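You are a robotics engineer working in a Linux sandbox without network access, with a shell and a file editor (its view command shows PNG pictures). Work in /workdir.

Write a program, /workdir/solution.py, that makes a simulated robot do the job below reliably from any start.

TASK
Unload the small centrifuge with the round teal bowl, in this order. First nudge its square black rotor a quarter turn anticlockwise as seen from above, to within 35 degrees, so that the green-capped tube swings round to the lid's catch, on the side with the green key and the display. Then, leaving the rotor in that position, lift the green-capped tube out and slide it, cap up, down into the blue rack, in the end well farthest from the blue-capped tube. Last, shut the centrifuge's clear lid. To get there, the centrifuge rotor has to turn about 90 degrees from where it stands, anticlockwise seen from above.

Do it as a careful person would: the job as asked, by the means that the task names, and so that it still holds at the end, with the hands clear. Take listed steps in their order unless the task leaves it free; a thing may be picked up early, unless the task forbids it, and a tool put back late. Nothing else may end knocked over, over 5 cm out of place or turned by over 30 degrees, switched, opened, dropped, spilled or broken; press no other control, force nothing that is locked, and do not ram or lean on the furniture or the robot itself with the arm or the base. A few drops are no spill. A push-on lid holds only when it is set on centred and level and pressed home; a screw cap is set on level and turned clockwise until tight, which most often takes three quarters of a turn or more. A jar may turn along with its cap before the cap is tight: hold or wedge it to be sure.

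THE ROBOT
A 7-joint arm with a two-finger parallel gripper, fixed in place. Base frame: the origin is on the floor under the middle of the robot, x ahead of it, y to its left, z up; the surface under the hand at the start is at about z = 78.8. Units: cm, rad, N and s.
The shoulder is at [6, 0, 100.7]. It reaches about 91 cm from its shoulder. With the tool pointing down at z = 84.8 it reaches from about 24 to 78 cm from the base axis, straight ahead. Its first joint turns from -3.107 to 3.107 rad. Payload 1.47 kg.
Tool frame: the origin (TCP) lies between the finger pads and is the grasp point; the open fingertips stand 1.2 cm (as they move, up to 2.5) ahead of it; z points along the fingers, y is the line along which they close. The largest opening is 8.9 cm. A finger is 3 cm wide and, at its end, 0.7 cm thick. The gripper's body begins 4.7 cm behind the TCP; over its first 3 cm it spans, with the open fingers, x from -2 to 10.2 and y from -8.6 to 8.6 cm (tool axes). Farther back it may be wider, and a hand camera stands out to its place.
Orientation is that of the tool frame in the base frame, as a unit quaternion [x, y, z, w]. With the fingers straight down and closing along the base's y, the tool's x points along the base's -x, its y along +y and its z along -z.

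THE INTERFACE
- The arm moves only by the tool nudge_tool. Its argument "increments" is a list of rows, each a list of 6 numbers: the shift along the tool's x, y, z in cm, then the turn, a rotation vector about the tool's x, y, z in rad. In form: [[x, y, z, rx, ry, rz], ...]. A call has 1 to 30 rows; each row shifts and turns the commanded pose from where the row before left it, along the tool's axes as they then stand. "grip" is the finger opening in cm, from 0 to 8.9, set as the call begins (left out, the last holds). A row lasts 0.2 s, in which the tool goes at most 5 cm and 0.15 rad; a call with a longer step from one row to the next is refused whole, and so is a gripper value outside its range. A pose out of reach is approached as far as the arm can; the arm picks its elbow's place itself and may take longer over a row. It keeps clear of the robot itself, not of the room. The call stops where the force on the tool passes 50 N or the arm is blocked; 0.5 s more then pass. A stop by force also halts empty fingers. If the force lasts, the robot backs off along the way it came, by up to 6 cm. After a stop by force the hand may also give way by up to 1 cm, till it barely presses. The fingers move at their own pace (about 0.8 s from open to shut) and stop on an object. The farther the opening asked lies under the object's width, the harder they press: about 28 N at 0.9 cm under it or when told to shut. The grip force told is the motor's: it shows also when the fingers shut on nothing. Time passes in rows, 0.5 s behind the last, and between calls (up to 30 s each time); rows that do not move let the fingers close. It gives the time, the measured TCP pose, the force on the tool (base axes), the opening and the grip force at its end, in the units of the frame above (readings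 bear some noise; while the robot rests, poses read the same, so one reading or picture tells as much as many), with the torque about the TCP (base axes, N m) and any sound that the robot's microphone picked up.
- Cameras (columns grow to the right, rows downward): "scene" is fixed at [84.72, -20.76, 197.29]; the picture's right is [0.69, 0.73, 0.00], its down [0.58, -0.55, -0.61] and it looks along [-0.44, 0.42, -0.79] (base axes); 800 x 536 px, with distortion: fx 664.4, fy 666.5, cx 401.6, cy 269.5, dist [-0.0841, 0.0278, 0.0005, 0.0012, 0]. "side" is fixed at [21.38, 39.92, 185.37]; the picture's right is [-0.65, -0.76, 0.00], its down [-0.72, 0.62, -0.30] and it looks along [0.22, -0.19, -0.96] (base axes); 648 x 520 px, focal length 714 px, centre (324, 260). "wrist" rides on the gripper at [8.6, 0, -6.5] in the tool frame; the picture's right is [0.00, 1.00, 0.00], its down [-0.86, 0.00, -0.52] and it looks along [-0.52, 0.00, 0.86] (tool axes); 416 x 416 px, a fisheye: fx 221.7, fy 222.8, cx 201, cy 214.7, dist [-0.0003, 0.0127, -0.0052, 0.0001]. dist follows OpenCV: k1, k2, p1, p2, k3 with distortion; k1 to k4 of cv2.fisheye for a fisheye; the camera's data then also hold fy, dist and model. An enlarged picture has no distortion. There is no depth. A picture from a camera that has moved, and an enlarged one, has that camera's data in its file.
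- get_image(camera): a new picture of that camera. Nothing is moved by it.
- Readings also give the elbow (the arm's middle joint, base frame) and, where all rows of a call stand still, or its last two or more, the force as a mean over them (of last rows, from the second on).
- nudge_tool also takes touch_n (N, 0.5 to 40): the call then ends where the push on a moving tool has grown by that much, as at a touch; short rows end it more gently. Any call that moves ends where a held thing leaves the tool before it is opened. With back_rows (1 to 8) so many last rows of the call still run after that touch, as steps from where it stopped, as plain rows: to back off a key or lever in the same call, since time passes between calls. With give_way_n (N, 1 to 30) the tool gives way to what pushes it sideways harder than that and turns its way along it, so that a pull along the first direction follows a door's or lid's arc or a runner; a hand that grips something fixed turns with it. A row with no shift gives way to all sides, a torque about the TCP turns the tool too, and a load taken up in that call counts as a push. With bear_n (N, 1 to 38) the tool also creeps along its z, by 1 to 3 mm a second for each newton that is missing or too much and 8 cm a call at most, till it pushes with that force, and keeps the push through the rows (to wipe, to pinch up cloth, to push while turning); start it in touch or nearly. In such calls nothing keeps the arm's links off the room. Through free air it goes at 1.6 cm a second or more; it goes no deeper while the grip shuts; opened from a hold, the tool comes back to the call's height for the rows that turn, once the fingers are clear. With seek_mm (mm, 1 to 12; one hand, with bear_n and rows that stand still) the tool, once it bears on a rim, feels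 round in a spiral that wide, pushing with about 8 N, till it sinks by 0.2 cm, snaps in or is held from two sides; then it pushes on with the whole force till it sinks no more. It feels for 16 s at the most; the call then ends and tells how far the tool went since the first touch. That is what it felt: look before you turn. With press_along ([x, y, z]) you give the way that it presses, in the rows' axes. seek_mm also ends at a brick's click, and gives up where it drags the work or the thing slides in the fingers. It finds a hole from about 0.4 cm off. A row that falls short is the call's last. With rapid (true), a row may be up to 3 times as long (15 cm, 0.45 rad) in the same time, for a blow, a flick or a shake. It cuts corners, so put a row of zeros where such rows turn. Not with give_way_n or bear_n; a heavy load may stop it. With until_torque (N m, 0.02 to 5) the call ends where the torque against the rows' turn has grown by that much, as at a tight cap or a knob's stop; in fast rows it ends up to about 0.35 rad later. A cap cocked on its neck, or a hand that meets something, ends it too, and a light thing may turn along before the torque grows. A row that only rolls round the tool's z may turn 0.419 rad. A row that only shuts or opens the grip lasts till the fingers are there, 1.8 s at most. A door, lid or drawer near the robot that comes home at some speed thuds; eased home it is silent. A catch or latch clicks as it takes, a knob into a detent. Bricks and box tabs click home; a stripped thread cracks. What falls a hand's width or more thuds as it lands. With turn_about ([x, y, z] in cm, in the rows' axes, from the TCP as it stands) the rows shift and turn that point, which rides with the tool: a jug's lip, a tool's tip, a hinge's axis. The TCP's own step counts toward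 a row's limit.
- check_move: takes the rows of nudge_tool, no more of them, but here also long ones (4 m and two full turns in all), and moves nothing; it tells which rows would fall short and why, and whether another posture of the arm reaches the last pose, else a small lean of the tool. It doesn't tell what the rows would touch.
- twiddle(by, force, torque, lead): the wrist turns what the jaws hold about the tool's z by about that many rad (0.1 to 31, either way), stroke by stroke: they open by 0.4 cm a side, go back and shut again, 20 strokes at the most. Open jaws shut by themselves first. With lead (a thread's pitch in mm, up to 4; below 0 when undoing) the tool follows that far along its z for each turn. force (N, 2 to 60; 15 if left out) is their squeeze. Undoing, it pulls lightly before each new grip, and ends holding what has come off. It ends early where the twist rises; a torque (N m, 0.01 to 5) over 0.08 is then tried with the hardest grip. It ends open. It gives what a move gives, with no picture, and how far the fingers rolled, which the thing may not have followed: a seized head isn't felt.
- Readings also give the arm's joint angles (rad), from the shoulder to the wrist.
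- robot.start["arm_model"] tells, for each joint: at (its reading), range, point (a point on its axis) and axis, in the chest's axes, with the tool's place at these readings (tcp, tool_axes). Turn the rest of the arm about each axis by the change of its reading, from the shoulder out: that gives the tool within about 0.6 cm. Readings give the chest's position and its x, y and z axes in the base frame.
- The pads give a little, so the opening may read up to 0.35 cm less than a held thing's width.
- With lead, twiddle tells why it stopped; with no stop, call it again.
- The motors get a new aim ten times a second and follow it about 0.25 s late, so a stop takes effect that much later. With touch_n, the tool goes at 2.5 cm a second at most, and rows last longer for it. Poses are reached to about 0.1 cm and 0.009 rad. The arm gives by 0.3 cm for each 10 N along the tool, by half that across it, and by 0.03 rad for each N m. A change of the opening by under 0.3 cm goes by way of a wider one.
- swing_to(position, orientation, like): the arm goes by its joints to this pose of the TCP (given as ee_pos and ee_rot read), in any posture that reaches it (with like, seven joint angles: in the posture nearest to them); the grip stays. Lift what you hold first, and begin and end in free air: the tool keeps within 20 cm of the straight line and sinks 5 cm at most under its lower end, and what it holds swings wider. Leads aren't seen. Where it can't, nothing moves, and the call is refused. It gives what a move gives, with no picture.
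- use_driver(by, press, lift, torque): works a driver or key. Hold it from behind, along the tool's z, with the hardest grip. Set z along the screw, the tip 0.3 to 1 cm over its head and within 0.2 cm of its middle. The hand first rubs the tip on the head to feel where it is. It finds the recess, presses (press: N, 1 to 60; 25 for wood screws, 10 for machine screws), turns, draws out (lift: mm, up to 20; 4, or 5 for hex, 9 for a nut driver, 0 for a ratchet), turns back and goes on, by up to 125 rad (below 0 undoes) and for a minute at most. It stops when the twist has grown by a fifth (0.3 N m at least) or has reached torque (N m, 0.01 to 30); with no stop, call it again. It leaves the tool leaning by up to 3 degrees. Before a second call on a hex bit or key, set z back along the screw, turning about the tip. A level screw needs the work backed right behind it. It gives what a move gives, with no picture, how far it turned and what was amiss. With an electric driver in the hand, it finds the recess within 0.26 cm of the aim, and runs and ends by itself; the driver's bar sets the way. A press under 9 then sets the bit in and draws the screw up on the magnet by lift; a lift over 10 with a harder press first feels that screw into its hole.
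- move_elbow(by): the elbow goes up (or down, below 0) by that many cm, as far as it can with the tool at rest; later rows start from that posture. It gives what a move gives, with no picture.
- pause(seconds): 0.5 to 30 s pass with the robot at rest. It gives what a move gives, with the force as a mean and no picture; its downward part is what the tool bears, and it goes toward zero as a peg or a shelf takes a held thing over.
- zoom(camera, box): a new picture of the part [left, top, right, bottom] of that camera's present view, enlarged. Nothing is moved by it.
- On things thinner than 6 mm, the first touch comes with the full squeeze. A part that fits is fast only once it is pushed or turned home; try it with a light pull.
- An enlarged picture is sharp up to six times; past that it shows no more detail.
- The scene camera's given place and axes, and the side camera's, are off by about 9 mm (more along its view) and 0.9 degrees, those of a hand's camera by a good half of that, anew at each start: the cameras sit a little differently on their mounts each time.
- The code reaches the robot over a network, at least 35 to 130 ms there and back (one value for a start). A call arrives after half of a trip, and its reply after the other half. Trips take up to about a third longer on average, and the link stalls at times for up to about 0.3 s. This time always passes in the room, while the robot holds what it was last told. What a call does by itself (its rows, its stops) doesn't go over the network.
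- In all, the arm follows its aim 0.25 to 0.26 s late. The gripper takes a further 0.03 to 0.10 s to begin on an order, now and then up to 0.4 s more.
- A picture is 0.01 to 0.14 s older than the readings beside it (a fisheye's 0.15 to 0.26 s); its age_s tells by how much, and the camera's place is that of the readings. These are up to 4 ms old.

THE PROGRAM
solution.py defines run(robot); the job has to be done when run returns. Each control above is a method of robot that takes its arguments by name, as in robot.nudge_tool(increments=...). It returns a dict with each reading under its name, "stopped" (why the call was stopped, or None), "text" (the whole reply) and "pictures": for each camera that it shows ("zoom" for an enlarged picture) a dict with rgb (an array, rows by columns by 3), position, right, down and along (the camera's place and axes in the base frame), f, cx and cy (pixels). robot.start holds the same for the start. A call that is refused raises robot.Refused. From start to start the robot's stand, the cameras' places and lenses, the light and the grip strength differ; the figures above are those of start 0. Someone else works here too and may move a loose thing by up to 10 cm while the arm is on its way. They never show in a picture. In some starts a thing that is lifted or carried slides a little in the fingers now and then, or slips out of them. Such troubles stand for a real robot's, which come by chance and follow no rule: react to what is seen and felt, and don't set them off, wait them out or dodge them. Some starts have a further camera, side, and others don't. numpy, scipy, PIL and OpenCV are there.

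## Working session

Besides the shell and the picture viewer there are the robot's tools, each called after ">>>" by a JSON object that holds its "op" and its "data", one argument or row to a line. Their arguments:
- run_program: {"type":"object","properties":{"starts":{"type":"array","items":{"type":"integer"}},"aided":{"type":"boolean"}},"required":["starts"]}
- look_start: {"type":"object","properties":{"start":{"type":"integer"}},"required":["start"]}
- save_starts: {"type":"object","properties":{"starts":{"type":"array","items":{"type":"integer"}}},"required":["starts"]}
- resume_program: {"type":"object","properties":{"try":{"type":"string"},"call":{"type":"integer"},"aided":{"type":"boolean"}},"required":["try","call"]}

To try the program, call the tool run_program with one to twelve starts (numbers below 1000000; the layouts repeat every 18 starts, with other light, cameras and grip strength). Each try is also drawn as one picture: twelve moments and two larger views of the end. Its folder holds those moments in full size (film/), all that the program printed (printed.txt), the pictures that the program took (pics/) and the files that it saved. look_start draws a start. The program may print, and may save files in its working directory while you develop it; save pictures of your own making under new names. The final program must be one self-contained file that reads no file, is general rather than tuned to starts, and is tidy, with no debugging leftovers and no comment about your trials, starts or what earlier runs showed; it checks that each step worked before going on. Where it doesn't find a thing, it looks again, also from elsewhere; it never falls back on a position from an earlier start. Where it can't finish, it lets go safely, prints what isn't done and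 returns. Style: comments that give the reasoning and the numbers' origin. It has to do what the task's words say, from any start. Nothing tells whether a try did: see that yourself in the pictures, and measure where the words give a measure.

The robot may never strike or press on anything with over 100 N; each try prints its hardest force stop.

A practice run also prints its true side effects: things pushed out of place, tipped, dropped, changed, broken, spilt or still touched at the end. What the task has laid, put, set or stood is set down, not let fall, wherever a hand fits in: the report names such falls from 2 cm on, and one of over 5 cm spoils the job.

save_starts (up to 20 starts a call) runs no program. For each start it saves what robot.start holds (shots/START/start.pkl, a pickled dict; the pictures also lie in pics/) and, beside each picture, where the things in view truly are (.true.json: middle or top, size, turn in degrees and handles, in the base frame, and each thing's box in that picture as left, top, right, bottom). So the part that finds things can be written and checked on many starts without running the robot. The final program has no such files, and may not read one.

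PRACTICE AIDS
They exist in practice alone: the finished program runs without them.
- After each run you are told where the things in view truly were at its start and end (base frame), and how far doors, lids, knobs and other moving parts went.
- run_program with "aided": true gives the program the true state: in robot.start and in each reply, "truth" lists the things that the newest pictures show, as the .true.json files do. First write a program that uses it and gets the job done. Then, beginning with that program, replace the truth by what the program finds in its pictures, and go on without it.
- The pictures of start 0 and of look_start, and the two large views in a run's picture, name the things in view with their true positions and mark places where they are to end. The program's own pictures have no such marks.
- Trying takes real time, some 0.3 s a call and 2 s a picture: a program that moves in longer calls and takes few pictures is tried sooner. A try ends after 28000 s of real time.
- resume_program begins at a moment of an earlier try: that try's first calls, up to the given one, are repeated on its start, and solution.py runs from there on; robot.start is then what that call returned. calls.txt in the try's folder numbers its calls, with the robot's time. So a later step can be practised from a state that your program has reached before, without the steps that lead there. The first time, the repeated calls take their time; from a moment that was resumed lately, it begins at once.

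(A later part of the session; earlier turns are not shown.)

>>> {"op": "run_program", "data": {
  "starts": [0,1,2,3,4,5,7,8],
  "aided": true
}}

```text
start 0: the program ran to its end; ended at 83 s after 58 calls; force stops 0; side effects: none; picture: runs/019_start0/film.png
truly, at the start (base frame, cm): centrifuge rotor middle [37.5, 37.5, 85.8], turned to 45.0 degrees (shut 0.0, open 360.0); blue rack fourth well top [55.8, 19.2, 79.2], turned -45.0 degrees; centrifuge lid middle [43.2, 43.3, 99.6], turned to 98.8 degrees (shut 0.0, open 100.0)
truly, at the end (base frame, cm): centrifuge rotor middle [37.5, 37.5, 85.8], turned to 136.3 degrees (shut 0.0, open 360.0); blue rack fourth well top [55.8, 19.2, 79.2], turned -45.0 degrees; centrifuge lid middle [43.2, 43.3, 99.6], turned to 98.9 degrees (shut 0.0, open 100.0); tube cap middle [35.4, 35.4, 89.3], turned 49.0 degrees; mini centrifuge middle [36.3, 36.4, 85.2], turned -45.0 degrees; centrifuge start key middle [33.7, 28.6, 83.5], slid to -0.0 (shut 0.0, open 0.2); tube cap middle [50.3, 24.7, 84.4], turned -45.0 degrees; sample tube middle [50.3, 24.7, 82.0], turned -45.0 degrees; mini centrifuge cord middle [36.2, 47.9, 80.2]; mini centrifuge plug middle [38.1, 53.7, 80.9], turned -46.0 degrees; blue tube rack middle [53.0, 21.9, 80.4], turned -45.0 degrees; narrow tube rack middle [51.7, 54.4, 82.0], turned -45.0 degrees; side clamp switch middle [27.6, 58.6, 82.4], turned to -0.0 degrees (shut 0.0, open 24.0); tube cap middle [68.3, 42.4, 85.7], turned -75.0 degrees; tube cap middle [69.9, 44.1, 85.7], turned -50.0 degrees; sample tube middle [68.3, 42.4, 83.3], turned -75.0 degrees
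truly, parts that move: centrifuge rotor turns from 0 (shut) to 360 (open) degrees: 45 at the start, 45 to 136.9 on the way, 136.3 at the end; centrifuge lid turns from 0 (shut) to 100 (open) degrees: 98.8 at the start, 98.8 to 98.9 on the way, 98.9 at the end; centrifuge start key slides from 0 (shut) to 2 (open) mm: -0 at the start, -0 to -0 on the way, -0 at the end; side clamp switch turns from 0 (shut) to 24 (open) degrees: -0 at the start, -0 to -0 on the way, -0 at the end; tube clamp switch turns from 0 (shut) to 24 (open) degrees: -0 at the start, -0 to -0 on the way, -0 at the end; clamp jaw slides from 0 (shut) to 7 (open) mm: -0 at the start, -0 to -0 on the way, -0 at the end
DROP at [35.42, 35.33, 95.59]
5 [('sample tube', [35.4, 35.4, 86.9], 0), ('tube cap', [35.4, 35.4, 89.3], 0)]

start 1: the program ran to its end; ended at 86 s after 65 calls; force stops 0; side effects: none; picture: runs/019_start1/film.png
truly, at the start (base frame, cm): centrifuge rotor middle [37.5, 44.6, 85.8], turned to 45.0 degrees (shut 0.0, open 360.0); sample tube middle [35.4, 46.7, 86.9], turned -45.0 degrees; blue rack fourth well top [55.8, 26.2, 79.2], turned -45.0 degrees; centrifuge lid middle [43.2, 50.3, 99.6], turned to 98.8 degrees (shut 0.0, open 100.0); tube cap middle [35.4, 46.7, 89.3], turned -45.0 degrees
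truly, at the end (base frame, cm): centrifuge rotor middle [37.5, 44.6, 85.8], turned to 139.9 degrees (shut 0.0, open 360.0); sample tube middle [35.6, 42.4, 86.9], turned 50.0 degrees; blue rack fourth well top [55.8, 26.2, 79.2], turned -45.0 degrees; centrifuge lid middle [43.2, 50.3, 99.6], turned to 98.9 degrees (shut 0.0, open 100.0); tube cap middle [35.6, 42.4, 89.3], turned 50.0 degrees; mini centrifuge middle [36.3, 43.4, 85.2], turned -45.0 degrees; centrifuge start key middle [33.7, 35.7, 83.5], slid to -0.0 (shut 0.0, open 0.2); tube cap middle [50.3, 31.7, 84.4], turned -45.0 degrees; sample tube middle [50.3, 31.7, 82.0], turned -45.0 degrees; mini centrifuge cord middle [36.2, 55.0, 80.2]; mini centrifuge plug middle [38.1, 60.8, 80.9], turned -46.0 degrees; narrow tube rack middle [51.7, 61.4, 82.0], turned -45.0 degrees; blue tube rack middle [53.0, 29.0, 80.4], turned -45.0 degrees; tube cap middle [68.3, 49.5, 85.7], turned -75.0 degrees; side clamp switch middle [27.6, 65.6, 82.4], turned to -0.0 degrees (shut 0.0, open 24.0); tube cap middle [69.9, 51.1, 85.7], turned -50.0 degrees
truly, parts that move: centrifuge rotor turns from 0 (shut) to 360 (open) degrees: 45 at the start, 45 to 140 on the way, 139.9 at the end; centrifuge lid turns from 0 (shut) to 100 (open) degrees: 98.8 at the start, 98.8 to 98.9 on the way, 98.9 at the end; centrifuge start key slides from 0 (shut) to 2 (open) mm: -0 at the start, -0 to -0 on the way, -0 at the end; side clamp switch turns from 0 (shut) to 24 (open) degrees: -0 at the start, -0 to -0 on the way, -0 at the end; tube clamp switch turns from 0 (shut) to 24 (open) degrees: -0 at the start, -0 to -0 on the way, -0 at the end; clamp jaw slides from 0 (shut) to 7 (open) mm: -0 at the start, -0 to -0 on the way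, -0 at the end
DROP at [35.49, 42.27, 99.24]
8 [('sample tube', [35.6, 42.4, 86.9], 0), ('tube cap', [35.6, 42.4, 89.3], 0)]

start 2: the program ran to its end; ended at 81 s after 57 calls; force stops 0; side effects: none; picture: runs/019_start2/film.png
truly, at the start (base frame, cm): centrifuge rotor middle [33.9, 41.1, 85.8], turned to 45.0 degrees (shut 0.0, open 360.0); sample tube middle [31.8, 43.1, 86.9], turned -45.0 degrees; blue rack fourth well top [52.2, 22.7, 79.2], turned -45.0 degrees; centrifuge lid middle [39.7, 46.8, 99.6], turned to 98.8 degrees (shut 0.0, open 100.0); tube cap middle [31.8, 43.1, 89.3], turned -45.0 degrees; centrifuge start key middle [30.1, 32.1, 83.5], slid to -0.0 (shut 0.0, open 0.2); tube cap middle [46.7, 28.2, 84.4], turned -45.0 degrees; mini centrifuge middle [32.8, 39.9, 85.2], turned -45.0 degrees; sample tube middle [46.7, 28.2, 82.0], turned -45.0 degrees
truly, at the end (base frame, cm): centrifuge rotor middle [33.9, 41.1, 85.8], turned to 135.0 degrees (shut 0.0, open 360.0); sample tube middle [33.4, 36.2, 90.2], turned 41.0 degrees; blue rack fourth well top [52.2, 22.7, 79.2], turned -45.0 degrees; centrifuge lid middle [39.7, 46.8, 99.6], turned to 98.9 degrees (shut 0.0, open 100.0); tube cap middle [33.4, 35.2, 92.3], turned 41.0 degrees; centrifuge start key middle [30.1, 32.1, 83.5], slid to -0.0 (shut 0.0, open 0.2); tube cap middle [46.7, 28.2, 84.4], turned -45.0 degrees; mini centrifuge middle [32.8, 39.9, 85.2], turned -45.0 degrees; sample tube middle [46.7, 28.2, 82.0], turned -45.0 degrees; blue tube rack middle [49.5, 25.5, 80.4], turned -45.0 degrees; mini centrifuge cord middle [32.6, 51.5, 80.2]; mini centrifuge plug middle [34.6, 57.3, 80.9], turned -46.0 degrees; narrow tube rack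 middle [48.1, 57.9, 82.0], turned -45.0 degrees; tube cap middle [64.7, 46.0, 85.7], turned -75.0 degrees; tube cap middle [66.4, 47.6, 85.7], turned -50.0 degrees; sample tube middle [64.7, 46.0, 83.3], turned -75.0 degrees
truly, parts that move: centrifuge rotor turns from 0 (shut) to 360 (open) degrees: 45 at the start, 45 to 135.8 on the way, 135 at the end; centrifuge lid turns from 0 (shut) to 100 (open) degrees: 98.8 at the start, 98.8 to 98.9 on the way, 98.9 at the end; centrifuge start key slides from 0 (shut) to 2 (open) mm: -0 at the start, -0 to -0 on the way, -0 at the end; side clamp switch turns from 0 (shut) to 24 (open) degrees: -0 at the start, -0 to -0 on the way, -0 at the end; tube clamp switch turns from 0 (shut) to 24 (open) degrees: -0 at the start, -0 to -0 on the way, -0 at the end; clamp jaw slides from 0 (shut) to 7 (open) mm: -0 at the start, -0 to -0 on the way, -0 at the end
DROP at [33.45, 37.49, 100.47]
12 [('sample tube', [33.4, 36.2, 90.2], 26), ('tube cap', [33.4, 35.2, 92.3], 26)]

start 3: the program ran to its end; ended at 94 s after 69 calls; force stops 0; side effects: blank was dropped, not set down; picture: runs/019_start3/film.png
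truly, at the start (base frame, cm): centrifuge rotor middle [37.5, 37.5, 85.8], turned to 45.0 degrees (shut 0.0, open 360.0); sample tube middle [35.4, 39.6, 86.9], turned -45.0 degrees; blue rack fourth well top [55.8, 19.2, 79.2], turned -45.0 degrees; centrifuge lid middle [43.2, 43.3, 99.6], turned to 98.8 degrees (shut 0.0, open 100.0)
truly, at the end (base frame, cm): centrifuge rotor middle [37.5, 37.5, 85.8], turned to 135.0 degrees (shut 0.0, open 360.0); sample tube middle [38.3, 32.5, 86.1], turned 47.0 degrees; blue rack fourth well top [55.8, 19.2, 79.2], turned -45.0 degrees; centrifuge lid middle [43.2, 43.3, 99.6], turned to 98.9 degrees (shut 0.0, open 100.0); tube cap middle [38.3, 32.5, 88.5], turned 47.0 degrees; tube cap middle [50.3, 24.7, 84.4], turned -45.0 degrees; centrifuge start key middle [33.6, 28.6, 83.5], slid to -0.0 (shut 0.0, open 0.2); mini centrifuge middle [36.3, 36.4, 85.2], turned -45.0 degrees; sample tube middle [50.3, 24.7, 82.0], turned -45.0 degrees; blue tube rack middle [53.0, 21.9, 80.4], turned -45.0 degrees; mini centrifuge cord middle [36.2, 47.9, 80.2]; mini centrifuge plug middle [38.1, 53.7, 80.9], turned -46.0 degrees; tube cap middle [68.2, 42.4, 85.7], turned -75.0 degrees; narrow tube rack middle [51.7, 54.4, 82.0], turned -45.0 degrees; tube cap middle [69.9, 44.1, 85.7], turned -50.0 degrees; sample tube middle [68.2, 42.4, 83.3], turned -75.0 degrees
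truly, parts that move: centrifuge rotor turns from 0 (shut) to 360 (open) degrees: 45 at the start, 44.8 to 135.6 on the way, 135 at the end; centrifuge lid turns from 0 (shut) to 100 (open) degrees: 98.8 at the start, 98.8 to 98.9 on the way, 98.9 at the end; centrifuge start key slides from 0 (shut) to 2 (open) mm: -0 at the start, -0 to -0 on the way, -0 at the end; side clamp switch turns from 0 (shut) to 24 (open) degrees: -0 at the start, -0 to -0 on the way, -0 at the end; tube clamp switch turns from 0 (shut) to 24 (open) degrees: -0 at the start, -0 to -0 on the way, -0 at the end; clamp jaw slides from 0 (shut) to 7 (open) mm: -0 at the start, -0 to -0 on the way, -0 at the end
DROP at [38.55, 32.58, 100.49]
14 [('sample tube', [38.3, 32.5, 86.1], 1), ('tube cap', [38.3, 32.5, 88.5], 1)]

start 4: the program ran to its end; ended at 108 s after 78 calls; force stops 0; side effects: blank was dropped, not set down; picture: runs/019_start4/film.png
truly, at the start (base frame, cm): centrifuge rotor middle [37.5, 44.6, 85.8], turned to 45.0 degrees (shut 0.0, open 360.0); sample tube middle [35.4, 46.7, 86.9], turned -45.0 degrees; blue rack fourth well top [55.8, 26.2, 79.2], turned -45.0 degrees; centrifuge lid middle [43.2, 50.3, 99.6], turned to 98.8 degrees (shut 0.0, open 100.0); tube cap middle [35.4, 46.7, 89.3], turned -45.0 degrees; centrifuge start key middle [33.7, 35.7, 83.5], slid to -0.0 (shut 0.0, open 0.2)
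truly, at the end (base frame, cm): centrifuge rotor middle [37.5, 44.6, 85.8], turned to 133.7 degrees (shut 0.0, open 360.0); sample tube middle [41.5, 31.4, 79.7], turned -163.0 degrees; blue rack fourth well top [55.8, 26.2, 79.2], turned -45.0 degrees; centrifuge lid middle [43.2, 50.3, 99.6], turned to 98.9 degrees (shut 0.0, open 100.0); tube cap middle [50.3, 31.7, 84.4], turned -45.0 degrees; sample tube middle [50.3, 31.7, 82.0], turned -45.0 degrees; centrifuge start key middle [33.7, 35.7, 83.5], slid to -0.0 (shut 0.0, open 0.2); blue tube rack middle [53.0, 29.0, 80.4], turned -45.0 degrees; tube cap middle [42.5, 29.3, 79.7], turned -163.0 degrees; mini centrifuge middle [36.3, 43.4, 85.2], turned -45.0 degrees; tube cap middle [68.3, 49.5, 85.7], turned -75.0 degrees; tube cap middle [69.9, 51.1, 85.7], turned -50.0 degrees; sample tube middle [68.3, 49.5, 83.3], turned -75.0 degrees; mini centrifuge cord middle [36.2, 55.0, 80.2]; clamp jaw middle [73.8, 46.2, 83.7], slid to -0.0 (shut 0.0, open 0.7)
truly, parts that move: centrifuge rotor turns from 0 (shut) to 360 (open) degrees: 45 at the start, 43.6 to 134.6 on the way, 133.7 at the end; centrifuge lid turns from 0 (shut) to 100 (open) degrees: 98.8 at the start, 98.8 to 98.9 on the way, 98.9 at the end; centrifuge start key slides from 0 (shut) to 2 (open) mm: -0 at the start, -0 to -0 on the way, -0 at the end; side clamp switch turns from 0 (shut) to 24 (open) degrees: -0 at the start, -0 to -0 on the way, -0 at the end; tube clamp switch turns from 0 (shut) to 24 (open) degrees: -0 at the start, -0 to -0 on the way, -0 at the end; clamp jaw slides from 0 (shut) to 7 (open) mm: -0 at the start, -0 to -0 on the way, -0 at the end
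DROP at [40.7, 37.07, 100.26]
17 [('sample tube', [41.5, 31.4, 79.7], 88), ('tube cap', [42.5, 29.3, 79.7], 88)]

start 5: the program ran to its end; ended at 95 s after 69 calls; force stops 0; side effects: blank was dropped, not set down; picture: runs/019_start5/film.png
truly, at the start (base frame, cm): centrifuge rotor middle [33.9, 41.0, 85.8], turned to 45.0 degrees (shut 0.0, open 360.0); sample tube middle [31.8, 43.1, 86.9], turned -45.0 degrees; blue rack fourth well top [52.3, 22.7, 79.2], turned -45.0 degrees; centrifuge lid middle [39.7, 46.8, 99.6], turned to 98.8 degrees (shut 0.0, open 100.0); tube cap middle [31.8, 43.1, 89.3], turned -45.0 degrees; centrifuge start key middle [30.1, 32.1, 83.5], slid to -0.0 (shut 0.0, open 0.2); mini centrifuge middle [32.8, 39.9, 85.2], turned -45.0 degrees
truly, at the end (base frame, cm): centrifuge rotor middle [33.9, 41.0, 85.8], turned to 134.7 degrees (shut 0.0, open 360.0); sample tube middle [42.9, 27.4, 79.7], turned 8.0 degrees; blue rack fourth well top [52.3, 22.7, 79.2], turned -45.0 degrees; centrifuge lid middle [39.7, 46.8, 99.6], turned to 98.9 degrees (shut 0.0, open 100.0); tube cap middle [46.7, 28.2, 84.4], turned -45.0 degrees; sample tube middle [46.7, 28.2, 82.0], turned -45.0 degrees; blue tube rack middle [49.5, 25.5, 80.4], turned -45.0 degrees; tube cap middle [43.5, 25.2, 79.7], turned 8.0 degrees; centrifuge start key middle [30.1, 32.1, 83.5], slid to -0.0 (shut 0.0, open 0.2); mini centrifuge middle [32.8, 39.9, 85.2], turned -45.0 degrees; tube cap middle [64.7, 45.9, 85.7], turned -75.0 degrees; tube cap middle [66.4, 47.6, 85.7], turned -50.0 degrees; sample tube middle [64.7, 45.9, 83.3], turned -75.0 degrees; clamp jaw middle [70.3, 42.6, 83.7], slid to -0.0 (shut 0.0, open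 0.7); clamp jaw middle [72.5, 40.4, 83.7], slid to -0.0 (shut 0.0, open 0.7); tube cap middle [68.0, 49.3, 85.7], turned -25.0 degrees
truly, parts that move: centrifuge rotor turns from 0 (shut) to 360 (open) degrees: 45 at the start, 45 to 137 on the way, 134.7 at the end; centrifuge lid turns from 0 (shut) to 100 (open) degrees: 98.8 at the start, 98.8 to 98.9 on the way, 98.9 at the end; centrifuge start key slides from 0 (shut) to 2 (open) mm: -0 at the start, -0 to -0 on the way, -0 at the end; side clamp switch turns from 0 (shut) to 24 (open) degrees: -0 at the start, -0 to -0 on the way, -0 at the end; tube clamp switch turns from 0 (shut) to 24 (open) degrees: -0 at the start, -0 to -0 on the way, -0 at the end; clamp jaw slides from 0 (shut) to 7 (open) mm: -0 at the start, -0 to -0 on the way, -0 at the end
DROP at [40.89, 29.87, 100.48]
22 [('sample tube', [42.9, 27.4, 79.7], 88), ('tube cap', [43.5, 25.2, 79.7], 88)]

start 7: the program ran to its end; ended at 105 s after 78 calls; force stops 0; side effects: blank was dropped, not set down; picture: runs/019_start7/film.png
truly, at the start (base frame, cm): centrifuge rotor middle [37.5, 44.6, 85.8], turned to 45.0 degrees (shut 0.0, open 360.0); sample tube middle [35.3, 46.7, 86.9], turned -45.0 degrees; blue rack fourth well top [55.8, 26.3, 79.2], turned -45.0 degrees; centrifuge lid middle [43.2, 50.3, 99.6], turned to 98.8 degrees (shut 0.0, open 100.0); tube cap middle [35.3, 46.7, 89.3], turned -45.0 degrees; centrifuge start key middle [33.6, 35.7, 83.5], slid to -0.0 (shut 0.0, open 0.2); tube cap middle [50.3, 31.8, 84.4], turned -45.0 degrees; mini centrifuge middle [36.3, 43.5, 85.2], turned -45.0 degrees; sample tube middle [50.3, 31.8, 82.0], turned -45.0 degrees; blue tube rack middle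 [53.0, 29.0, 80.4], turned -45.0 degrees
truly, at the end (base frame, cm): centrifuge rotor middle [37.5, 44.6, 85.8], turned to 134.4 degrees (shut 0.0, open 360.0); sample tube middle [51.1, 29.2, 84.8], turned 23.0 degrees; blue rack fourth well top [55.8, 26.3, 79.2], turned -45.0 degrees; centrifuge lid middle [43.2, 50.3, 99.6], turned to 98.9 degrees (shut 0.0, open 100.0); tube cap middle [51.1, 29.2, 87.2], turned 23.0 degrees; tube cap middle [50.3, 31.8, 84.4], turned -45.0 degrees; sample tube middle [50.3, 31.8, 82.0], turned -45.0 degrees; blue tube rack middle [53.0, 29.0, 80.4], turned -45.0 degrees; centrifuge start key middle [33.6, 35.7, 83.5], slid to -0.0 (shut 0.0, open 0.2); tube cap middle [68.2, 49.5, 85.7], turned -75.0 degrees; mini centrifuge middle [36.3, 43.5, 85.2], turned -45.0 degrees; sample tube middle [68.2, 49.5, 83.3], turned -75.0 degrees; clamp jaw middle [73.8, 46.2, 83.7], slid to -0.0 (shut 0.0, open 0.7); tube cap middle [69.9, 51.2, 85.7], turned -50.0 degrees; clamp jaw middle [76.1, 44.0, 83.7], slid to -0.0 (shut 0.0, open 0.7); sample tube middle [69.9, 51.2, 83.3], turned -50.0 degrees
truly, parts that move: centrifuge rotor turns from 0 (shut) to 360 (open) degrees: 45 at the start, 44.8 to 136 on the way, 134.4 at the end; centrifuge lid turns from 0 (shut) to 100 (open) degrees: 98.8 at the start, 98.8 to 98.9 on the way, 98.9 at the end; centrifuge start key slides from 0 (shut) to 2 (open) mm: -0 at the start, -0 to -0 on the way, -0 at the end; side clamp switch turns from 0 (shut) to 24 (open) degrees: -0 at the start, -0 to -0 on the way, -0 at the end; tube clamp switch turns from 0 (shut) to 24 (open) degrees: -0 at the start, -0 to -0 on the way, -0 at the end; clamp jaw slides from 0 (shut) to 7 (open) mm: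 -0 at the start, -0 to -0 on the way, -0 at the end
DROP at [51.26, 29.14, 100.37]
30 [('sample tube', [51.1, 29.2, 84.8], 0), ('tube cap', [51.1, 29.2, 87.2], 0)]

start 8: the program ran to its end; ended at 91 s after 65 calls; force stops 0; side effects: none; picture: runs/019_start8/film.png
truly, at the start (base frame, cm): centrifuge rotor middle [33.9, 41.0, 85.8], turned to 45.0 degrees (shut 0.0, open 360.0); sample tube middle [31.8, 43.1, 86.9], turned -45.0 degrees; blue rack fourth well top [52.3, 22.7, 79.2], turned -45.0 degrees; centrifuge lid middle [39.7, 46.8, 99.6], turned to 98.8 degrees (shut 0.0, open 100.0)
truly, at the end (base frame, cm): centrifuge rotor middle [33.9, 41.0, 85.8], turned to 136.5 degrees (shut 0.0, open 360.0); sample tube middle [59.6, 20.3, 79.7], turned -114.0 degrees; blue rack fourth well top [52.3, 22.7, 79.2], turned -45.0 degrees; centrifuge lid middle [39.7, 46.8, 99.6], turned to 98.9 degrees (shut 0.0, open 100.0); tube cap middle [57.5, 21.5, 79.7], turned -114.0 degrees; tube cap middle [46.7, 28.2, 84.4], turned -45.0 degrees; blue tube rack middle [49.5, 25.5, 80.4], turned -45.0 degrees; sample tube middle [46.7, 28.2, 82.0], turned -45.0 degrees; fresh tip middle [85.5, 24.9, 87.8], turned -45.0 degrees; fresh tip middle [86.2, 24.2, 87.8], turned -45.0 degrees; fresh tip middle [86.2, 25.5, 87.8], turned -45.0 degrees; clamp jaw middle [72.5, 40.4, 83.7], slid to -0.0 (shut 0.0, open 0.7); fresh tip middle [86.8, 23.6, 87.8], turned -45.0 degrees; fresh tip middle [86.8, 26.1, 87.8], turned -45.0 degrees; clamp jaw middle [70.3, 42.6, 83.7], slid to -0.0 (shut 0.0, open 0.7); fresh tip middle [87.4, 26.8, 87.8], turned -45.0 degrees
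truly, parts that move: centrifuge rotor turns from 0 (shut) to 360 (open) degrees: 45 at the start, 45 to 136.9 on the way, 136.5 at the end; centrifuge lid turns from 0 (shut) to 100 (open) degrees: 98.8 at the start, 98.8 to 98.9 on the way, 98.9 at the end; centrifuge start key slides from 0 (shut) to 2 (open) mm: -0 at the start, -0 to -0 on the way, -0 at the end; side clamp switch turns from 0 (shut) to 24 (open) degrees: -0 at the start, -0 to -0 on the way, -0 at the end; tube clamp switch turns from 0 (shut) to 24 (open) degrees: -0 at the start, -0 to -0 on the way, -0 at the end; clamp jaw slides from 0 (shut) to 7 (open) mm: -0 at the start, -0 to -0 on the way, -0 at the end
DROP at [52.25, 22.63, 94.4]
41 [('sample tube', [59.6, 20.3, 79.7], 88), ('tube cap', [57.5, 21.5, 79.7], 88)]
```

```bash
cd /workdir; cat dev/build.sh; cat dev/p1_vision.py
```

```text
cd /workdir/dev; cat p1_vision.py p2_tube.py p3_robot.py p4_task.py > ../solution.py; python3 -m pyflakes ../solution.py 2>/dev/null; python3 -c "import ast;ast.parse(open('../solution.py').read())"
"""Unload the mini centrifuge: turn the rotor, move the green-capped tube to the rack, shut the lid.

The fixed cameras tell roughly where things are. Everything that is touched is then measured
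with the wrist camera, whose mounting error is fitted from the same measurements.
Units are cm, rad and N; places are in the base frame unless a comment says otherwise.
"""
from collections import namedtuple

import cv2
import numpy as np
from scipy.optimize import least_squares
from scipy.spatial.transform import Rotation

deg = np.radians
UP = np.array([0.0, 0.0, 1.0])

# From the robot's description.
BENCH = 78.8
SHOULDER = np.array([6.0, 0.0, 100.7])
CAMERA_OUT = 8.6        # the wrist camera's distance from the tool's axis
TIP = 2.5               # nearly shut fingers end this far ahead of the TCP

# Sizes of the things, measured in enlarged pictures and by touch.
ROTOR_TOP = 8.85        # over the bench
ROTOR_WELL_ORBIT = 2.97
ROTOR_WELL_R = 0.88
RIM_OVER_ROTOR = 3.1
RIM_INNER_R, RIM_OUTER_R = 6.2, 6.7
KEY_ORBIT, KEY_UNDER_RIM = 9.7, 7.0
CAP_OVER_ROTOR = 2.22   # the top of a seated tube's cap
HINGE_BACK, HINGE_OVER_ROTOR = 7.3, 4.15
TAB_REACH = 14.5        # from the hinge to the middle of the lid's tab
RACK_TOP = 3.2          # over the bench
RACK_PITCH = 2.6
RACK_WELL_R = 0.85
RACK_WELL_DEPTH = 2.8
CAP_R, CAP_LENGTH = 0.95, 1.2
TUBE_R, FOOT_R = 0.78, 0.75
TUBE_LENGTH = 5.8       # from the top of the cap to the foot

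# Hue bands (degrees) after white balance: the bowl shows 195, the rack 213, the caps 226 and 135.
TEAL, RACK_BLUE, CAP_BLUE, GREEN = (184, 204), (205, 220), (220, 240), (105, 162)


class Trouble(Exception):
    """A step didn't work and can't be mended where it was noticed."""


# ---------------------------------------------------------------- geometry

def polar(radius, angle, z=0.0):
    return np.array([radius * np.cos(angle), radius * np.sin(angle), z])


def bearing(vector):
    return np.arctan2(vector[1], vector[0])


def wrap(angle):
    return (angle + np.pi) % (2 * np.pi) - np.pi


def unit(vector):
    return vector / np.linalg.norm(vector, axis=-1, keepdims=True)


def level_distance(a, b):
    return np.linalg.norm((a - b)[:2])


def at_height(point, z):
    return np.array([point[0], point[1], z])


def turn(rotation_vector):
    return Rotation.from_rotvec(rotation_vector).as_matrix()


def pointing_down(heading):
    """Tool axes with the fingers down and the camera's side (the tool's x) towards heading."""
    x = polar(1, heading)
    return np.column_stack([x, np.cross(-UP, x), -UP])


# ---------------------------------------------------------------- pictures

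def white_gain(rgb):
    """The colour cast of a whole picture: the room is mostly grey, so its median tint."""
    pixels = rgb.reshape(-1, 3)[::7].astype(np.float32)
    pixels = pixels[(pixels.mean(1) > 50) & (pixels.max(1) < 245)]
    if len(pixels) < 100:
        return np.ones(3, np.float32)
    return np.median(pixels / pixels.mean(1, keepdims=True), axis=0)


def hsv(rgb):
    flat = cv2.cvtColor(np.float32(rgb).reshape(-1, 1, 3), cv2.COLOR_RGB2HSV)
    return np.moveaxis(flat.reshape(rgb.shape), -1, 0)


def painted(rgb, band, least_saturation=0.27):
    hue, saturation, value = hsv(rgb)
    return (hue > band[0]) & (hue < band[1]) & (saturation > least_saturation) & (value > 0.07)


def brightness(rgb):
    """Logarithmic, so that a black well in the dark rotor stands out as much as one in the rack."""
    return np.log(rgb.mean(-1) + 0.05)


def blobs(mask, least=1):
    """The pixel lists (column, row) of a mask's connected parts, largest first."""
    count, labels, stats, _ = cv2.connectedComponentsWithStats(mask.astype(np.uint8))
    order = sorted(range(1, count), key=lambda i: -stats[i, cv2.CC_STAT_AREA])
    return [np.argwhere(labels == i)[:, ::-1].astype(np.float32)
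            for i in order if stats[i, cv2.CC_STAT_AREA] >= least]


class View:
    """A white-balanced picture with its lens and the pose of its camera."""

    def __init__(self, picture, gain, origin=None, axes=None):
        self.rgb = np.float32(picture["rgb"] / gain / 255)
        self.origin = np.array(picture["position"], float) if origin is None else origin
        self.axes = np.array([picture[k] for k in ("right", "down", "along")], float) if axes is None else axes
        self.focal = np.array([picture["f"], picture.get("fy", picture["f"])])
        self.middle = np.array([picture["cx"], picture["cy"]])
        self.fisheye = picture.get("model") == "fisheye"
        self.dist = np.array(picture.get("dist", np.zeros(5)), float)

    def project(self, points):
        x, y, z = np.moveaxis((points - self.origin) @ self.axes.T, -1, 0)
        if self.fisheye:
            off_axis = np.hypot(x, y) + 1e-9
            angle = np.arctan2(off_axis, z)
            scale = angle * np.polyval([*self.dist[::-1], 1], angle ** 2) / off_axis
            u, v = x * scale, y * scale
        else:
            k1, k2, p1, p2, k3 = self.dist
            u, v = x / np.maximum(z, 1e-3), y / np.maximum(z, 1e-3)
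            r2 = u * u + v * v
            scale = np.polyval([k3, k2, k1, 1], r2)
            u, v = (u * scale + 2 * p1 * u * v + p2 * (r2 + 2 * u * u),
                    v * scale + 2 * p2 * u * v + p1 * (r2 + 2 * v * v))
        return np.stack([u, v], -1) * self.focal + self.middle

    def rays(self, pixels):
        flat = ((np.asarray(pixels, float) - self.middle) / self.focal).reshape(-1, 1, 2)
        undistort = cv2.fisheye.undistortPoints if self.fisheye else cv2.undistortPoints
        flat = undistort(flat, np.eye(3), self.dist).reshape(-1, 2)
        rays = unit(np.column_stack([flat, np.ones(len(flat))]) @ self.axes)
        return rays.reshape(*np.shape(pixels)[:-1], 3)

    def on_level(self, pixels, z):
        rays = self.rays(pixels)
        return self.origin + rays * (z - self.origin[2]) / np.minimum(rays[..., 2:], -1e-3)

    def pixels_per_cm(self, point):
        return self.focal[0] / np.linalg.norm(point - self.origin)

    def sample(self, points):
        """The colours at a grid of points; black outside the picture."""
        pixels = np.float32(np.clip(self.project(points), -1e4, 1e4))
        return cv2.remap(self.rgb, pixels[..., 0], pixels[..., 1], cv2.INTER_LINEAR)

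    def patch(self, centre, half, scale, plane=np.eye(3)):
        """Resamples a square of the plane through centre (level, unless axes are given)."""
        steps = np.arange(-round(half * scale), round(half * scale) + 1) / scale
        points = centre + steps[None, :, None] * plane[:, 0] + steps[:, None, None] * plane[:, 1]
        return self.sample(points), points


def find_circles(view, guess, radius, reach, least, feature=brightness, plane=np.eye(3)):
    """Finds the circles within reach of guess across which feature rises outwards.

    Gives (score, centre) pairs, best first. The score is about the share of the outline that
    shows such an edge: gradients are capped, so a numeral or a glint counts no more than a faint edge.
    """
    scale = min(view.pixels_per_cm(guess) * 1.3, 30.0)
    size = int(np.ceil(radius * scale)) + 3
    rgb, points = view.patch(guess, reach + (size + 1) / scale, scale, plane)
    gy, gx = np.gradient(cv2.GaussianBlur(np.float32(feature(rgb)), (0, 0), 1.0))
    cap = np.hypot(np.hypot(gx, gy), 0.06)
    y, x = np.mgrid[-size:size + 1, -size:size + 1].astype(np.float32)
    r = np.hypot(x, y) + 1e-6
    ring = np.exp(-0.5 * (r - radius * scale) ** 2)
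    ring /= ring.sum()
    score = sum(cv2.matchTemplate(np.float32(g / cap), np.float32(ring * d / r), cv2.TM_CCORR)
                for g, d in ((gx, x), (gy, y)))
    peaks = (score > least) & (score >= cv2.dilate(score, np.ones((size, size), np.uint8)))
    circles = []
    for row, column in np.argwhere(peaks[1:-1, 1:-1]) + 1:
        centre = points[row + size, column + size].copy()
        # A parabola through each pair of neighbours places the peak between the pixels.
        for axis, (a, b, c) in enumerate((score[row, column - 1:column + 2], score[row - 1:row + 2, column])):
            centre += plane[:, axis] * (c - a) / max(4 * b - 2 * a - 2 * c, 1e-9) / scale
        circles.append((float(score[row, column]), centre))
    return sorted(circles, key=lambda circle: -circle[0])


# ---------------------------------------------------------------- finding things

def spot(view, band, z, area, near=None):
    """The middles of patches of one colour that are within the arm's reach and of about this area.

    The outline's area is taken square to the line of sight: for compact things it then changes
    by less than a factor of two with the direction they are seen from.
    """
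    mask = cv2.morphologyEx(painted(view.rgb, band).astype(np.uint8), cv2.MORPH_CLOSE, np.ones((3, 3)))
    found = []
    for pixels in blobs(mask, 30):
        hull = cv2.convexHull(pixels)
        moments = cv2.moments(hull)
        if moments["m00"] < 1:
            continue
        middle = view.on_level(np.array([moments["m10"], moments["m01"]]) / moments["m00"], z)
        ratio = moments["m00"] / view.pixels_per_cm(middle) ** 2 / area
        if 0.45 < ratio < 2.0 and 25 < level_distance(middle, SHOULDER) < 75:
            found.append((abs(np.log(ratio)) + (0 if near is None else level_distance(middle, near) / 20), middle))
    return [middle for _, middle in sorted(found, key=lambda item: item[0])]


def spot_bowl(view, near=None):
    return spot(view, TEAL, BENCH + 9, 165, near)


def spot_rack(view, near=None):
    return spot(view, RACK_BLUE, BENCH + 2, 58, near)


def find_rim(view, guess, reach):
    """The centre of the bowl's rim, whose top is lighter than all that shows inside it.

    Several heights are tried, because the camera's own height may be off by a centimetre.
    """
    circles = [circle for lift in np.arange(-1.5, 1.6, 0.5)
               for circle in find_circles(view, guess + lift * UP, RIM_INNER_R, reach, 0.3)]
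    ring = np.array([[polar((RIM_INNER_R + RIM_OUTER_R) / 2, a) for a in deg(np.arange(0, 360, 5))]])
    for _, centre in sorted(circles, key=lambda circle: -circle[0]):
        if painted(view.sample(centre + ring), TEAL, 0.15).mean() > 0.5:
            return centre
    return None


def find_front(view, rim):
    """The direction of the catch, seen from above: a white block, 2 cm wide, just inside the rim.

    It counts only if the green key shows on the same side of the housing.
    """
    angles = deg(np.arange(360))
    ring = rim + np.array([[polar(r, a, -0.15) for a in angles] for r in (5.8, 5.9, 6.0)])
    whiteness = view.sample(ring).min(-1).mean(0)
    white = whiteness > (np.median(whiteness) + whiteness.max()) / 2
    share = sum(np.roll(white, k) for k in range(-11, 12))
    offsets = wrap(angles - angles[share.argmax()])
    key = painted(view.sample(rim + np.array([[polar(KEY_ORBIT, a, -KEY_UNDER_RIM) for a in angles]])), GREEN)[0]
    if share.max() < 10 or key[abs(offsets) < deg(45)].sum() < 4:
        return None
    return angles[share.argmax()] + offsets[white & (abs(offsets) < deg(16))].mean()


def find_rotor_wells(view, hub):
    """The rotor's empty wells: their centres, and their places in the rotor's own frame."""
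    centres = [centre for _, centre in find_circles(view, hub, ROTOR_WELL_R, ROTOR_WELL_ORBIT + 1, 0.7)
               if abs(level_distance(centre, hub) - ROTOR_WELL_ORBIT) < 1][:4]
    quarters = [round((bearing(centre - hub) - bearing(centres[0] - hub)) / (np.pi / 2)) for centre in centres]
    return np.array(centres), np.array([polar(ROTOR_WELL_ORBIT, k * np.pi / 2) for k in quarters])


def find_cap(view, guess, reach, band=GREEN):
    """The middle of the largest patch of a cap's colour and size near guess, at guess's height."""
    scale = 12
    rgb, points = view.patch(guess, reach + 1.5, scale)
    for pixels in blobs(painted(rgb, band, 0.35), 1.2 * scale ** 2):
        middle = points[0, 0] + np.append(pixels.mean(0) / scale, 0)
        if len(pixels) < 8 * scale ** 2 and level_distance(middle, guess) < reach:
            return middle
    return None


def outline_rack(view, guess):
    """From the rack's blue outline: its end well and the direction from there to the blue cap."""
    scale = 8
    rgb, points = view.patch(guess, 18, scale)
    mask = painted(rgb, (RACK_BLUE[0], CAP_BLUE[1]), 0.4).astype(np.uint8)
    for pixels in blobs(cv2.morphologyEx(mask, cv2.MORPH_CLOSE, np.ones((5, 5))), 25 * scale ** 2):
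        middle, (width, height), angle = cv2.minAreaRect(pixels / scale)
        if not (9 < max(width, height) < 16 and 4 < min(width, height) < 8.5):
            continue
        middle = points[0, 0] + np.append(middle, 0)
        cap = find_cap(view, middle + 2.4 * UP, 6.5, CAP_BLUE)
        if cap is None:
            continue
        along = polar(1, deg(angle + (0 if width > height else 90)))
        along *= np.sign(along @ (cap - middle))
        return middle - 1.5 * RACK_PITCH * along, bearing(along)
    return None


def find_rack_wells(view, end_well, direction):
    """The rack's empty wells: their centres, and their places along the row from the end well."""
    row = polar(1, direction)
    centres, places = [], []
    for _, centre in find_circles(view, end_well + RACK_PITCH * row, RACK_WELL_R, RACK_PITCH + 1.2, 0.75):
        k = round((centre - end_well) @ row / RACK_PITCH)
        if 0 <= k <= 2 and level_distance(centre, end_well + k * RACK_PITCH * row) < 1.1:
            centres.append(centre)
            places.append([k * RACK_PITCH, 0, 0])
    return np.array(centres), np.array(places)


def fit_pattern(centres, places):
    """Lays a pattern of wells on their measured centres: its origin, its turn and the worst misfit."""
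    seen, known = (points[:, 0] + 1j * points[:, 1] for points in (centres, places))
    angle = np.angle(np.vdot(known - known.mean(), seen - seen.mean()))
    origins = seen - known * np.exp(1j * angle)
    origin = origins.mean()
    return np.array([origin.real, origin.imag, centres[0, 2]]), angle, abs(origins - origin).max()


class WristMount:
    """Where the wrist camera sits on the tool: as stated, plus an error that is fitted."""

    # A good half of the fixed cameras' 9 mm and 0.9 degrees.
    SPREAD = np.array([0.5] * 3 + [deg(0.5)] * 3)

    def __init__(self, picture, position, rotation):
        stated = View(picture, 1.0)
        self.offset = rotation.T @ (stated.origin - position)
        self.axes = stated.axes @ rotation
        self.error = np.zeros(6)

    def pose(self, position, rotation, error=None):
        error = self.error if error is None else error
        return position + rotation @ (self.offset + error[:3]), self.axes @ turn(error[3:]) @ rotation.T

    def fit(self, sightings, hub, height_spread):
        """Finds the error with which all sightings show the rotor's wells round one hub.

        A sighting holds the tool's pose, the rays to the wells in the camera's axes and the
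        wells' places. Gives the hub and the worst misfit.
        """
        def misfits(unknowns):
            out = []
            for position, rotation, rays, places in sightings:
                origin, axes = self.pose(position, rotation, unknowns[:6])
                rays = rays @ axes
                centres = origin + rays * (unknowns[8] - origin[2]) / rays[:, 2:]
                angle = fit_pattern(centres, places)[1]
                out.append((centres - unknowns[6:] - places @ turn(angle * UP).T)[:, :2].ravel())
            return np.concatenate(out)

        def residuals(unknowns):
            # A well's centre is found to about 0.015 cm.
            return np.concatenate([misfits(unknowns) / 0.015, unknowns[:6] / self.SPREAD,
                                   [(unknowns[8] - hub[2]) / height_spread]])

        best = least_squares(residuals, np.concatenate([self.error, hub]), x_scale=[*self.SPREAD, 1, 1, 1]).x
        self.error = best[:6]
        return best[6:], abs(misfits(best)).max()
```

```bash
cd /workdir; cat dev/p2_tube.py dev/p3_robot.py
```

```text
# ---------------------------------------------------------------- the held tube

def greenness(rgb):
    return 2 * np.log((rgb[..., 1] + 0.05) / (rgb[..., ::2].mean(-1) + 0.05))


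def lack_of_red(rgb):
    """The frosted foot stands out from the blue rack mostly in the red channel."""
    return -np.log(rgb[..., 0] + 0.1)


# Arcs of the cap that the wrist camera sees between the pads: how far under the cap's top, the
# radius, the angles from the camera's side, and a feature with the sign of its change outwards.
Arc = namedtuple("Arc", "depth radius angles feature sign")
CAP_ARCS = (Arc(0.0, 0.642, (-180, 170), brightness, -1),        # the raised ring on top, inside
            Arc(0.0, 0.745, (-180, 170), brightness, 1),        # and outside
            Arc(0.05, 0.9, (135, 225), greenness, -1),         # the top's far edge
            Arc(1.215, 0.938, (-55, 55), greenness, -1))         # the lower edge

# A tube between the pads, in the tool frame: the middles of its cap's top and of its foot.
Hold = namedtuple("Hold", "top foot")


def cap_scores(view, poses, width):
    """How clearly the cap's arcs show for each pose (x, y, z of its top, lean about y)."""
    sin, cos = np.sin(poses[:, 3:]), np.cos(poses[:, 3:])
    total = 0
    for arc in CAP_ARCS:
        angles = deg(np.linspace(*arc.angles, 30))
        sides = []
        for radius in (arc.radius - width, arc.radius + width):
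            x, y = radius * np.cos(angles), radius * np.sin(angles)
            points = np.stack([x * cos + arc.depth * sin, y + 0 * sin, arc.depth * cos - x * sin], -1)
            sides.append(arc.feature(view.sample(poses[:, None, :3] + points)))
        total = total + np.tanh(arc.sign * (sides[1] - sides[0]) / 0.4).mean(1)
    return total / len(CAP_ARCS)


def find_hold(view):
    """How the tube lies in the fingers, from its cap, or None. The view is in the tool frame."""
    depths = np.arange(-1.5, 4.5, 0.05)
    strip = painted(view.sample(np.array([[[0, y, z] for y in (-0.3, 0, 0.3)] for z in depths])), GREEN, 0.22)
    if strip.all(1).sum() < 20:
        return None
    # The green stretch gives the line of sight to the cap's middle. For each lean, ever finer
    # grids run along that line and across it; the clearest result is refined in its lean too.
    middle = np.array([0, 0, np.median(depths[strip.all(1)])])
    sight = unit(middle - view.origin)
    moves = np.array([[*sight * 6, 0], [*np.cross(sight, [0, 1, 0]), 0], [0, 1, 0, 0], [0, 0, 0, 1]])

    def refine(poses, counts, steps):
        grid = np.stack(np.meshgrid(*[np.arange(-n, n + 1) for n in counts]), -1).reshape(-1, 4) @ moves
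        for step in steps:
            tried = poses[:, None] + step * grid
            scores = cap_scores(view, tried.reshape(-1, 4), max(step, 0.03)).reshape(len(poses), -1)
            poses = tried[np.arange(len(poses)), scores.argmax(1)]
        return poses, scores.max(1)

    poses = np.array([[*(middle - CAP_LENGTH / 2 * turn([0, lean, 0])[:, 2]), lean] for lean in deg(np.arange(-39, 40, 3))])
    poses, _ = refine(poses, (3, 7, 1, 0), [0.05])
    poses, scores = refine(poses, (1, 1, 1, 0), [0.03, 0.03, 0.015, 0.015])
    poses, scores = refine(poses[[scores.argmax()]], (2, 2, 1, 3), [0.015, 0.008, 0.008, 0.004])
    if scores[0] < 0.25:
        return None
    return Hold(poses[0, :3], poses[0, :3] + TUBE_LENGTH * turn([0, poses[0, 3], 0])[:, 2])


def refine_foot(view, hold):
    """Measures the foot itself. This needs the rack behind it: on the steel bench it hardly shows."""
    axis = unit(hold.foot - hold.top)
    plane = turn([0, np.arctan2(axis[0], axis[2]), 0])
    # Only the half of the foot's edge that faces the camera shows, so 0.5 is a full score.
    circles = find_circles(view, hold.foot - 0.05 * axis, FOOT_R, 0.6, 0.3, lack_of_red, plane)
    return Hold(hold.top, circles[0][1] + 0.05 * axis) if circles else hold


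# ---------------------------------------------------------------- the robot

class Arm:
    """Takes the tool to poses in the base frame.

    Rows add to the commanded pose, not to the measured one, so that pose is tracked here as aim.
    """

    def __init__(self, robot):
        self.robot = robot
        self.read(robot.start)
        self.aim = self.position, self.rotation

    def read(self, reply):
        self.position = np.array(reply["ee_pos"], float)
        self.rotation = Rotation.from_quat(reply["ee_rot"]).as_matrix()
        self.gap = reply["finger_gap"]

    def resync(self):
        """Takes the reading as the aim, except for a turn that is within the arm's own scatter."""
        drift = Rotation.from_matrix(self.aim[1].T @ self.rotation).magnitude()
        self.aim = self.position, self.aim[1] if drift < 0.014 else self.rotation

    def rows(self, poses, step):
        """Splits the way through the poses into rows; each comes with the pose where it ends."""
        position, rotation = self.aim
        for goal, goal_rotation in poses:
            shift, spin = goal - position, Rotation.from_matrix(rotation.T @ goal_rotation).as_rotvec()
            count = 1 + int(max(np.linalg.norm(shift) / step, np.linalg.norm(spin) / 0.14))
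            for _ in range(count):
                row = np.concatenate([rotation.T @ shift, spin]) / count
                position, rotation = position + shift / count, rotation @ turn(spin / count)
                yield row.tolist(), (position, rotation)
        # Two still rows, because the arm lags by 0.25 s and a wrist picture by as much again.
        yield from [([0.0] * 6, (position, rotation))] * 2

    def follow(self, poses, step=4.0, **options):
        """Runs through the poses, step cm a row at most. Tells why it ended early, or None."""
        rows = list(self.rows(poses, step))
        for first in range(0, len(rows), 30):
            increments, aims = zip(*rows[first:first + 30])
            reply = self.robot.nudge_tool(increments=list(increments), **options)
            self.read(reply)
            self.aim = aims[-1]
            if reply["stopped"] or np.linalg.norm(self.position - self.aim[0]) > 1.0:
                self.resync()
                return reply["stopped"] or "it fell short"
        return None

    def go(self, position, rotation=None, step=4.0, **options):
        """A move through free air, corrected once if the tracked aim has drifted from the reading."""
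        rotation = self.aim[1] if rotation is None else rotation
        for again in (False, True):
            if again:
                self.resync()
            why = self.follow([(position, rotation)], step, **options)
            if why:
                raise Trouble(f"the arm didn't get to {np.round(position, 1)}: {why}")
            if np.linalg.norm(self.position - position) < 0.15:
                return

    def rise(self, z, step=4.0):
        if self.position[2] < z - 0.2:
            self.go(at_height(self.aim[0], z), step=step)

    def feel_down(self, z, force, step=0.15):
        """Sinks to height z, slowly enough for a stop to add under 7 N. Tells whether it touched."""
        position, rotation = self.aim
        return self.follow([(position + (z - self.position[2]) * UP, rotation)], step, touch_n=force) is not None

    def grip(self, opening):
        self.read(self.robot.nudge_tool(increments=[[0.0] * 6], grip=opening))

    def steer(self, point, goal):
        """Brings a point that rides with the tool over goal, to about 0.03 cm.

        The arm rounds its aim to steps of about 0.11 cm and 0.009 rad. One step of lean moves a
        point 6 cm ahead by half a step, so shifts and leans take turns and the best pose is kept.
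        """
        tried = []
        for trial in range(8):
            lever = self.rotation @ point
            miss = at_height(goal - self.position - lever, 0)
            distance, (position, rotation) = np.linalg.norm(miss), self.aim
            if distance < 0.035:
                return
            tried.append((distance, self.aim))
            if distance > 0.09 or trial % 3 == 2:
                position = position + miss
            else:
                rotation = turn(np.cross(lever, miss) / (lever @ lever)) @ rotation
            self.follow([(position, rotation)])
        self.follow([min(tried, key=lambda trial: trial[0])[1]])


class Cameras:
    """Takes pictures; the wrist camera's come with the pose that its fitted mount gives."""

    def __init__(self, robot, arm):
        self.robot, self.arm = robot, arm
        self.names = sorted(robot.start["pictures"])
        self.lens = robot.start["pictures"]["wrist"]
        self.gain = white_gain(self.lens["rgb"])
        self.mount = WristMount(self.lens, arm.position, arm.rotation)

    def on_wrist(self, picture):
        return View(picture, self.gain, *self.mount.pose(self.arm.position, self.arm.rotation))

    def look(self, name="wrist"):
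        picture = self.robot.get_image(camera=name)["pictures"][name]
        return self.on_wrist(picture) if name == "wrist" else View(picture, white_gain(picture["rgb"]))

    def enlarge(self, point, half):
        whole = self.on_wrist(self.lens)
        reach, size = half * whole.pixels_per_cm(point), np.array(whole.rgb.shape[1::-1])
        middle = np.clip(whole.project(point), reach, size - reach)
        box = [int(edge) for edge in (*(middle - reach), *(middle + reach))]
        return self.robot.zoom(camera="wrist", box=box)["pictures"]["zoom"]

    def zoom(self, point, half):
        """An enlarged wrist view of what lies within half cm of point."""
        return self.on_wrist(self.enlarge(point, half))

    def zoom_on_fingers(self):
        """An enlarged view, in the tool frame, of the fingers and the length of a tube ahead of them."""
        picture = self.enlarge(self.arm.position + 3.3 * self.arm.rotation[:, 2], 4.2)
        return View(picture, self.gain, *self.mount.pose(np.zeros(3), np.eye(3)))
```

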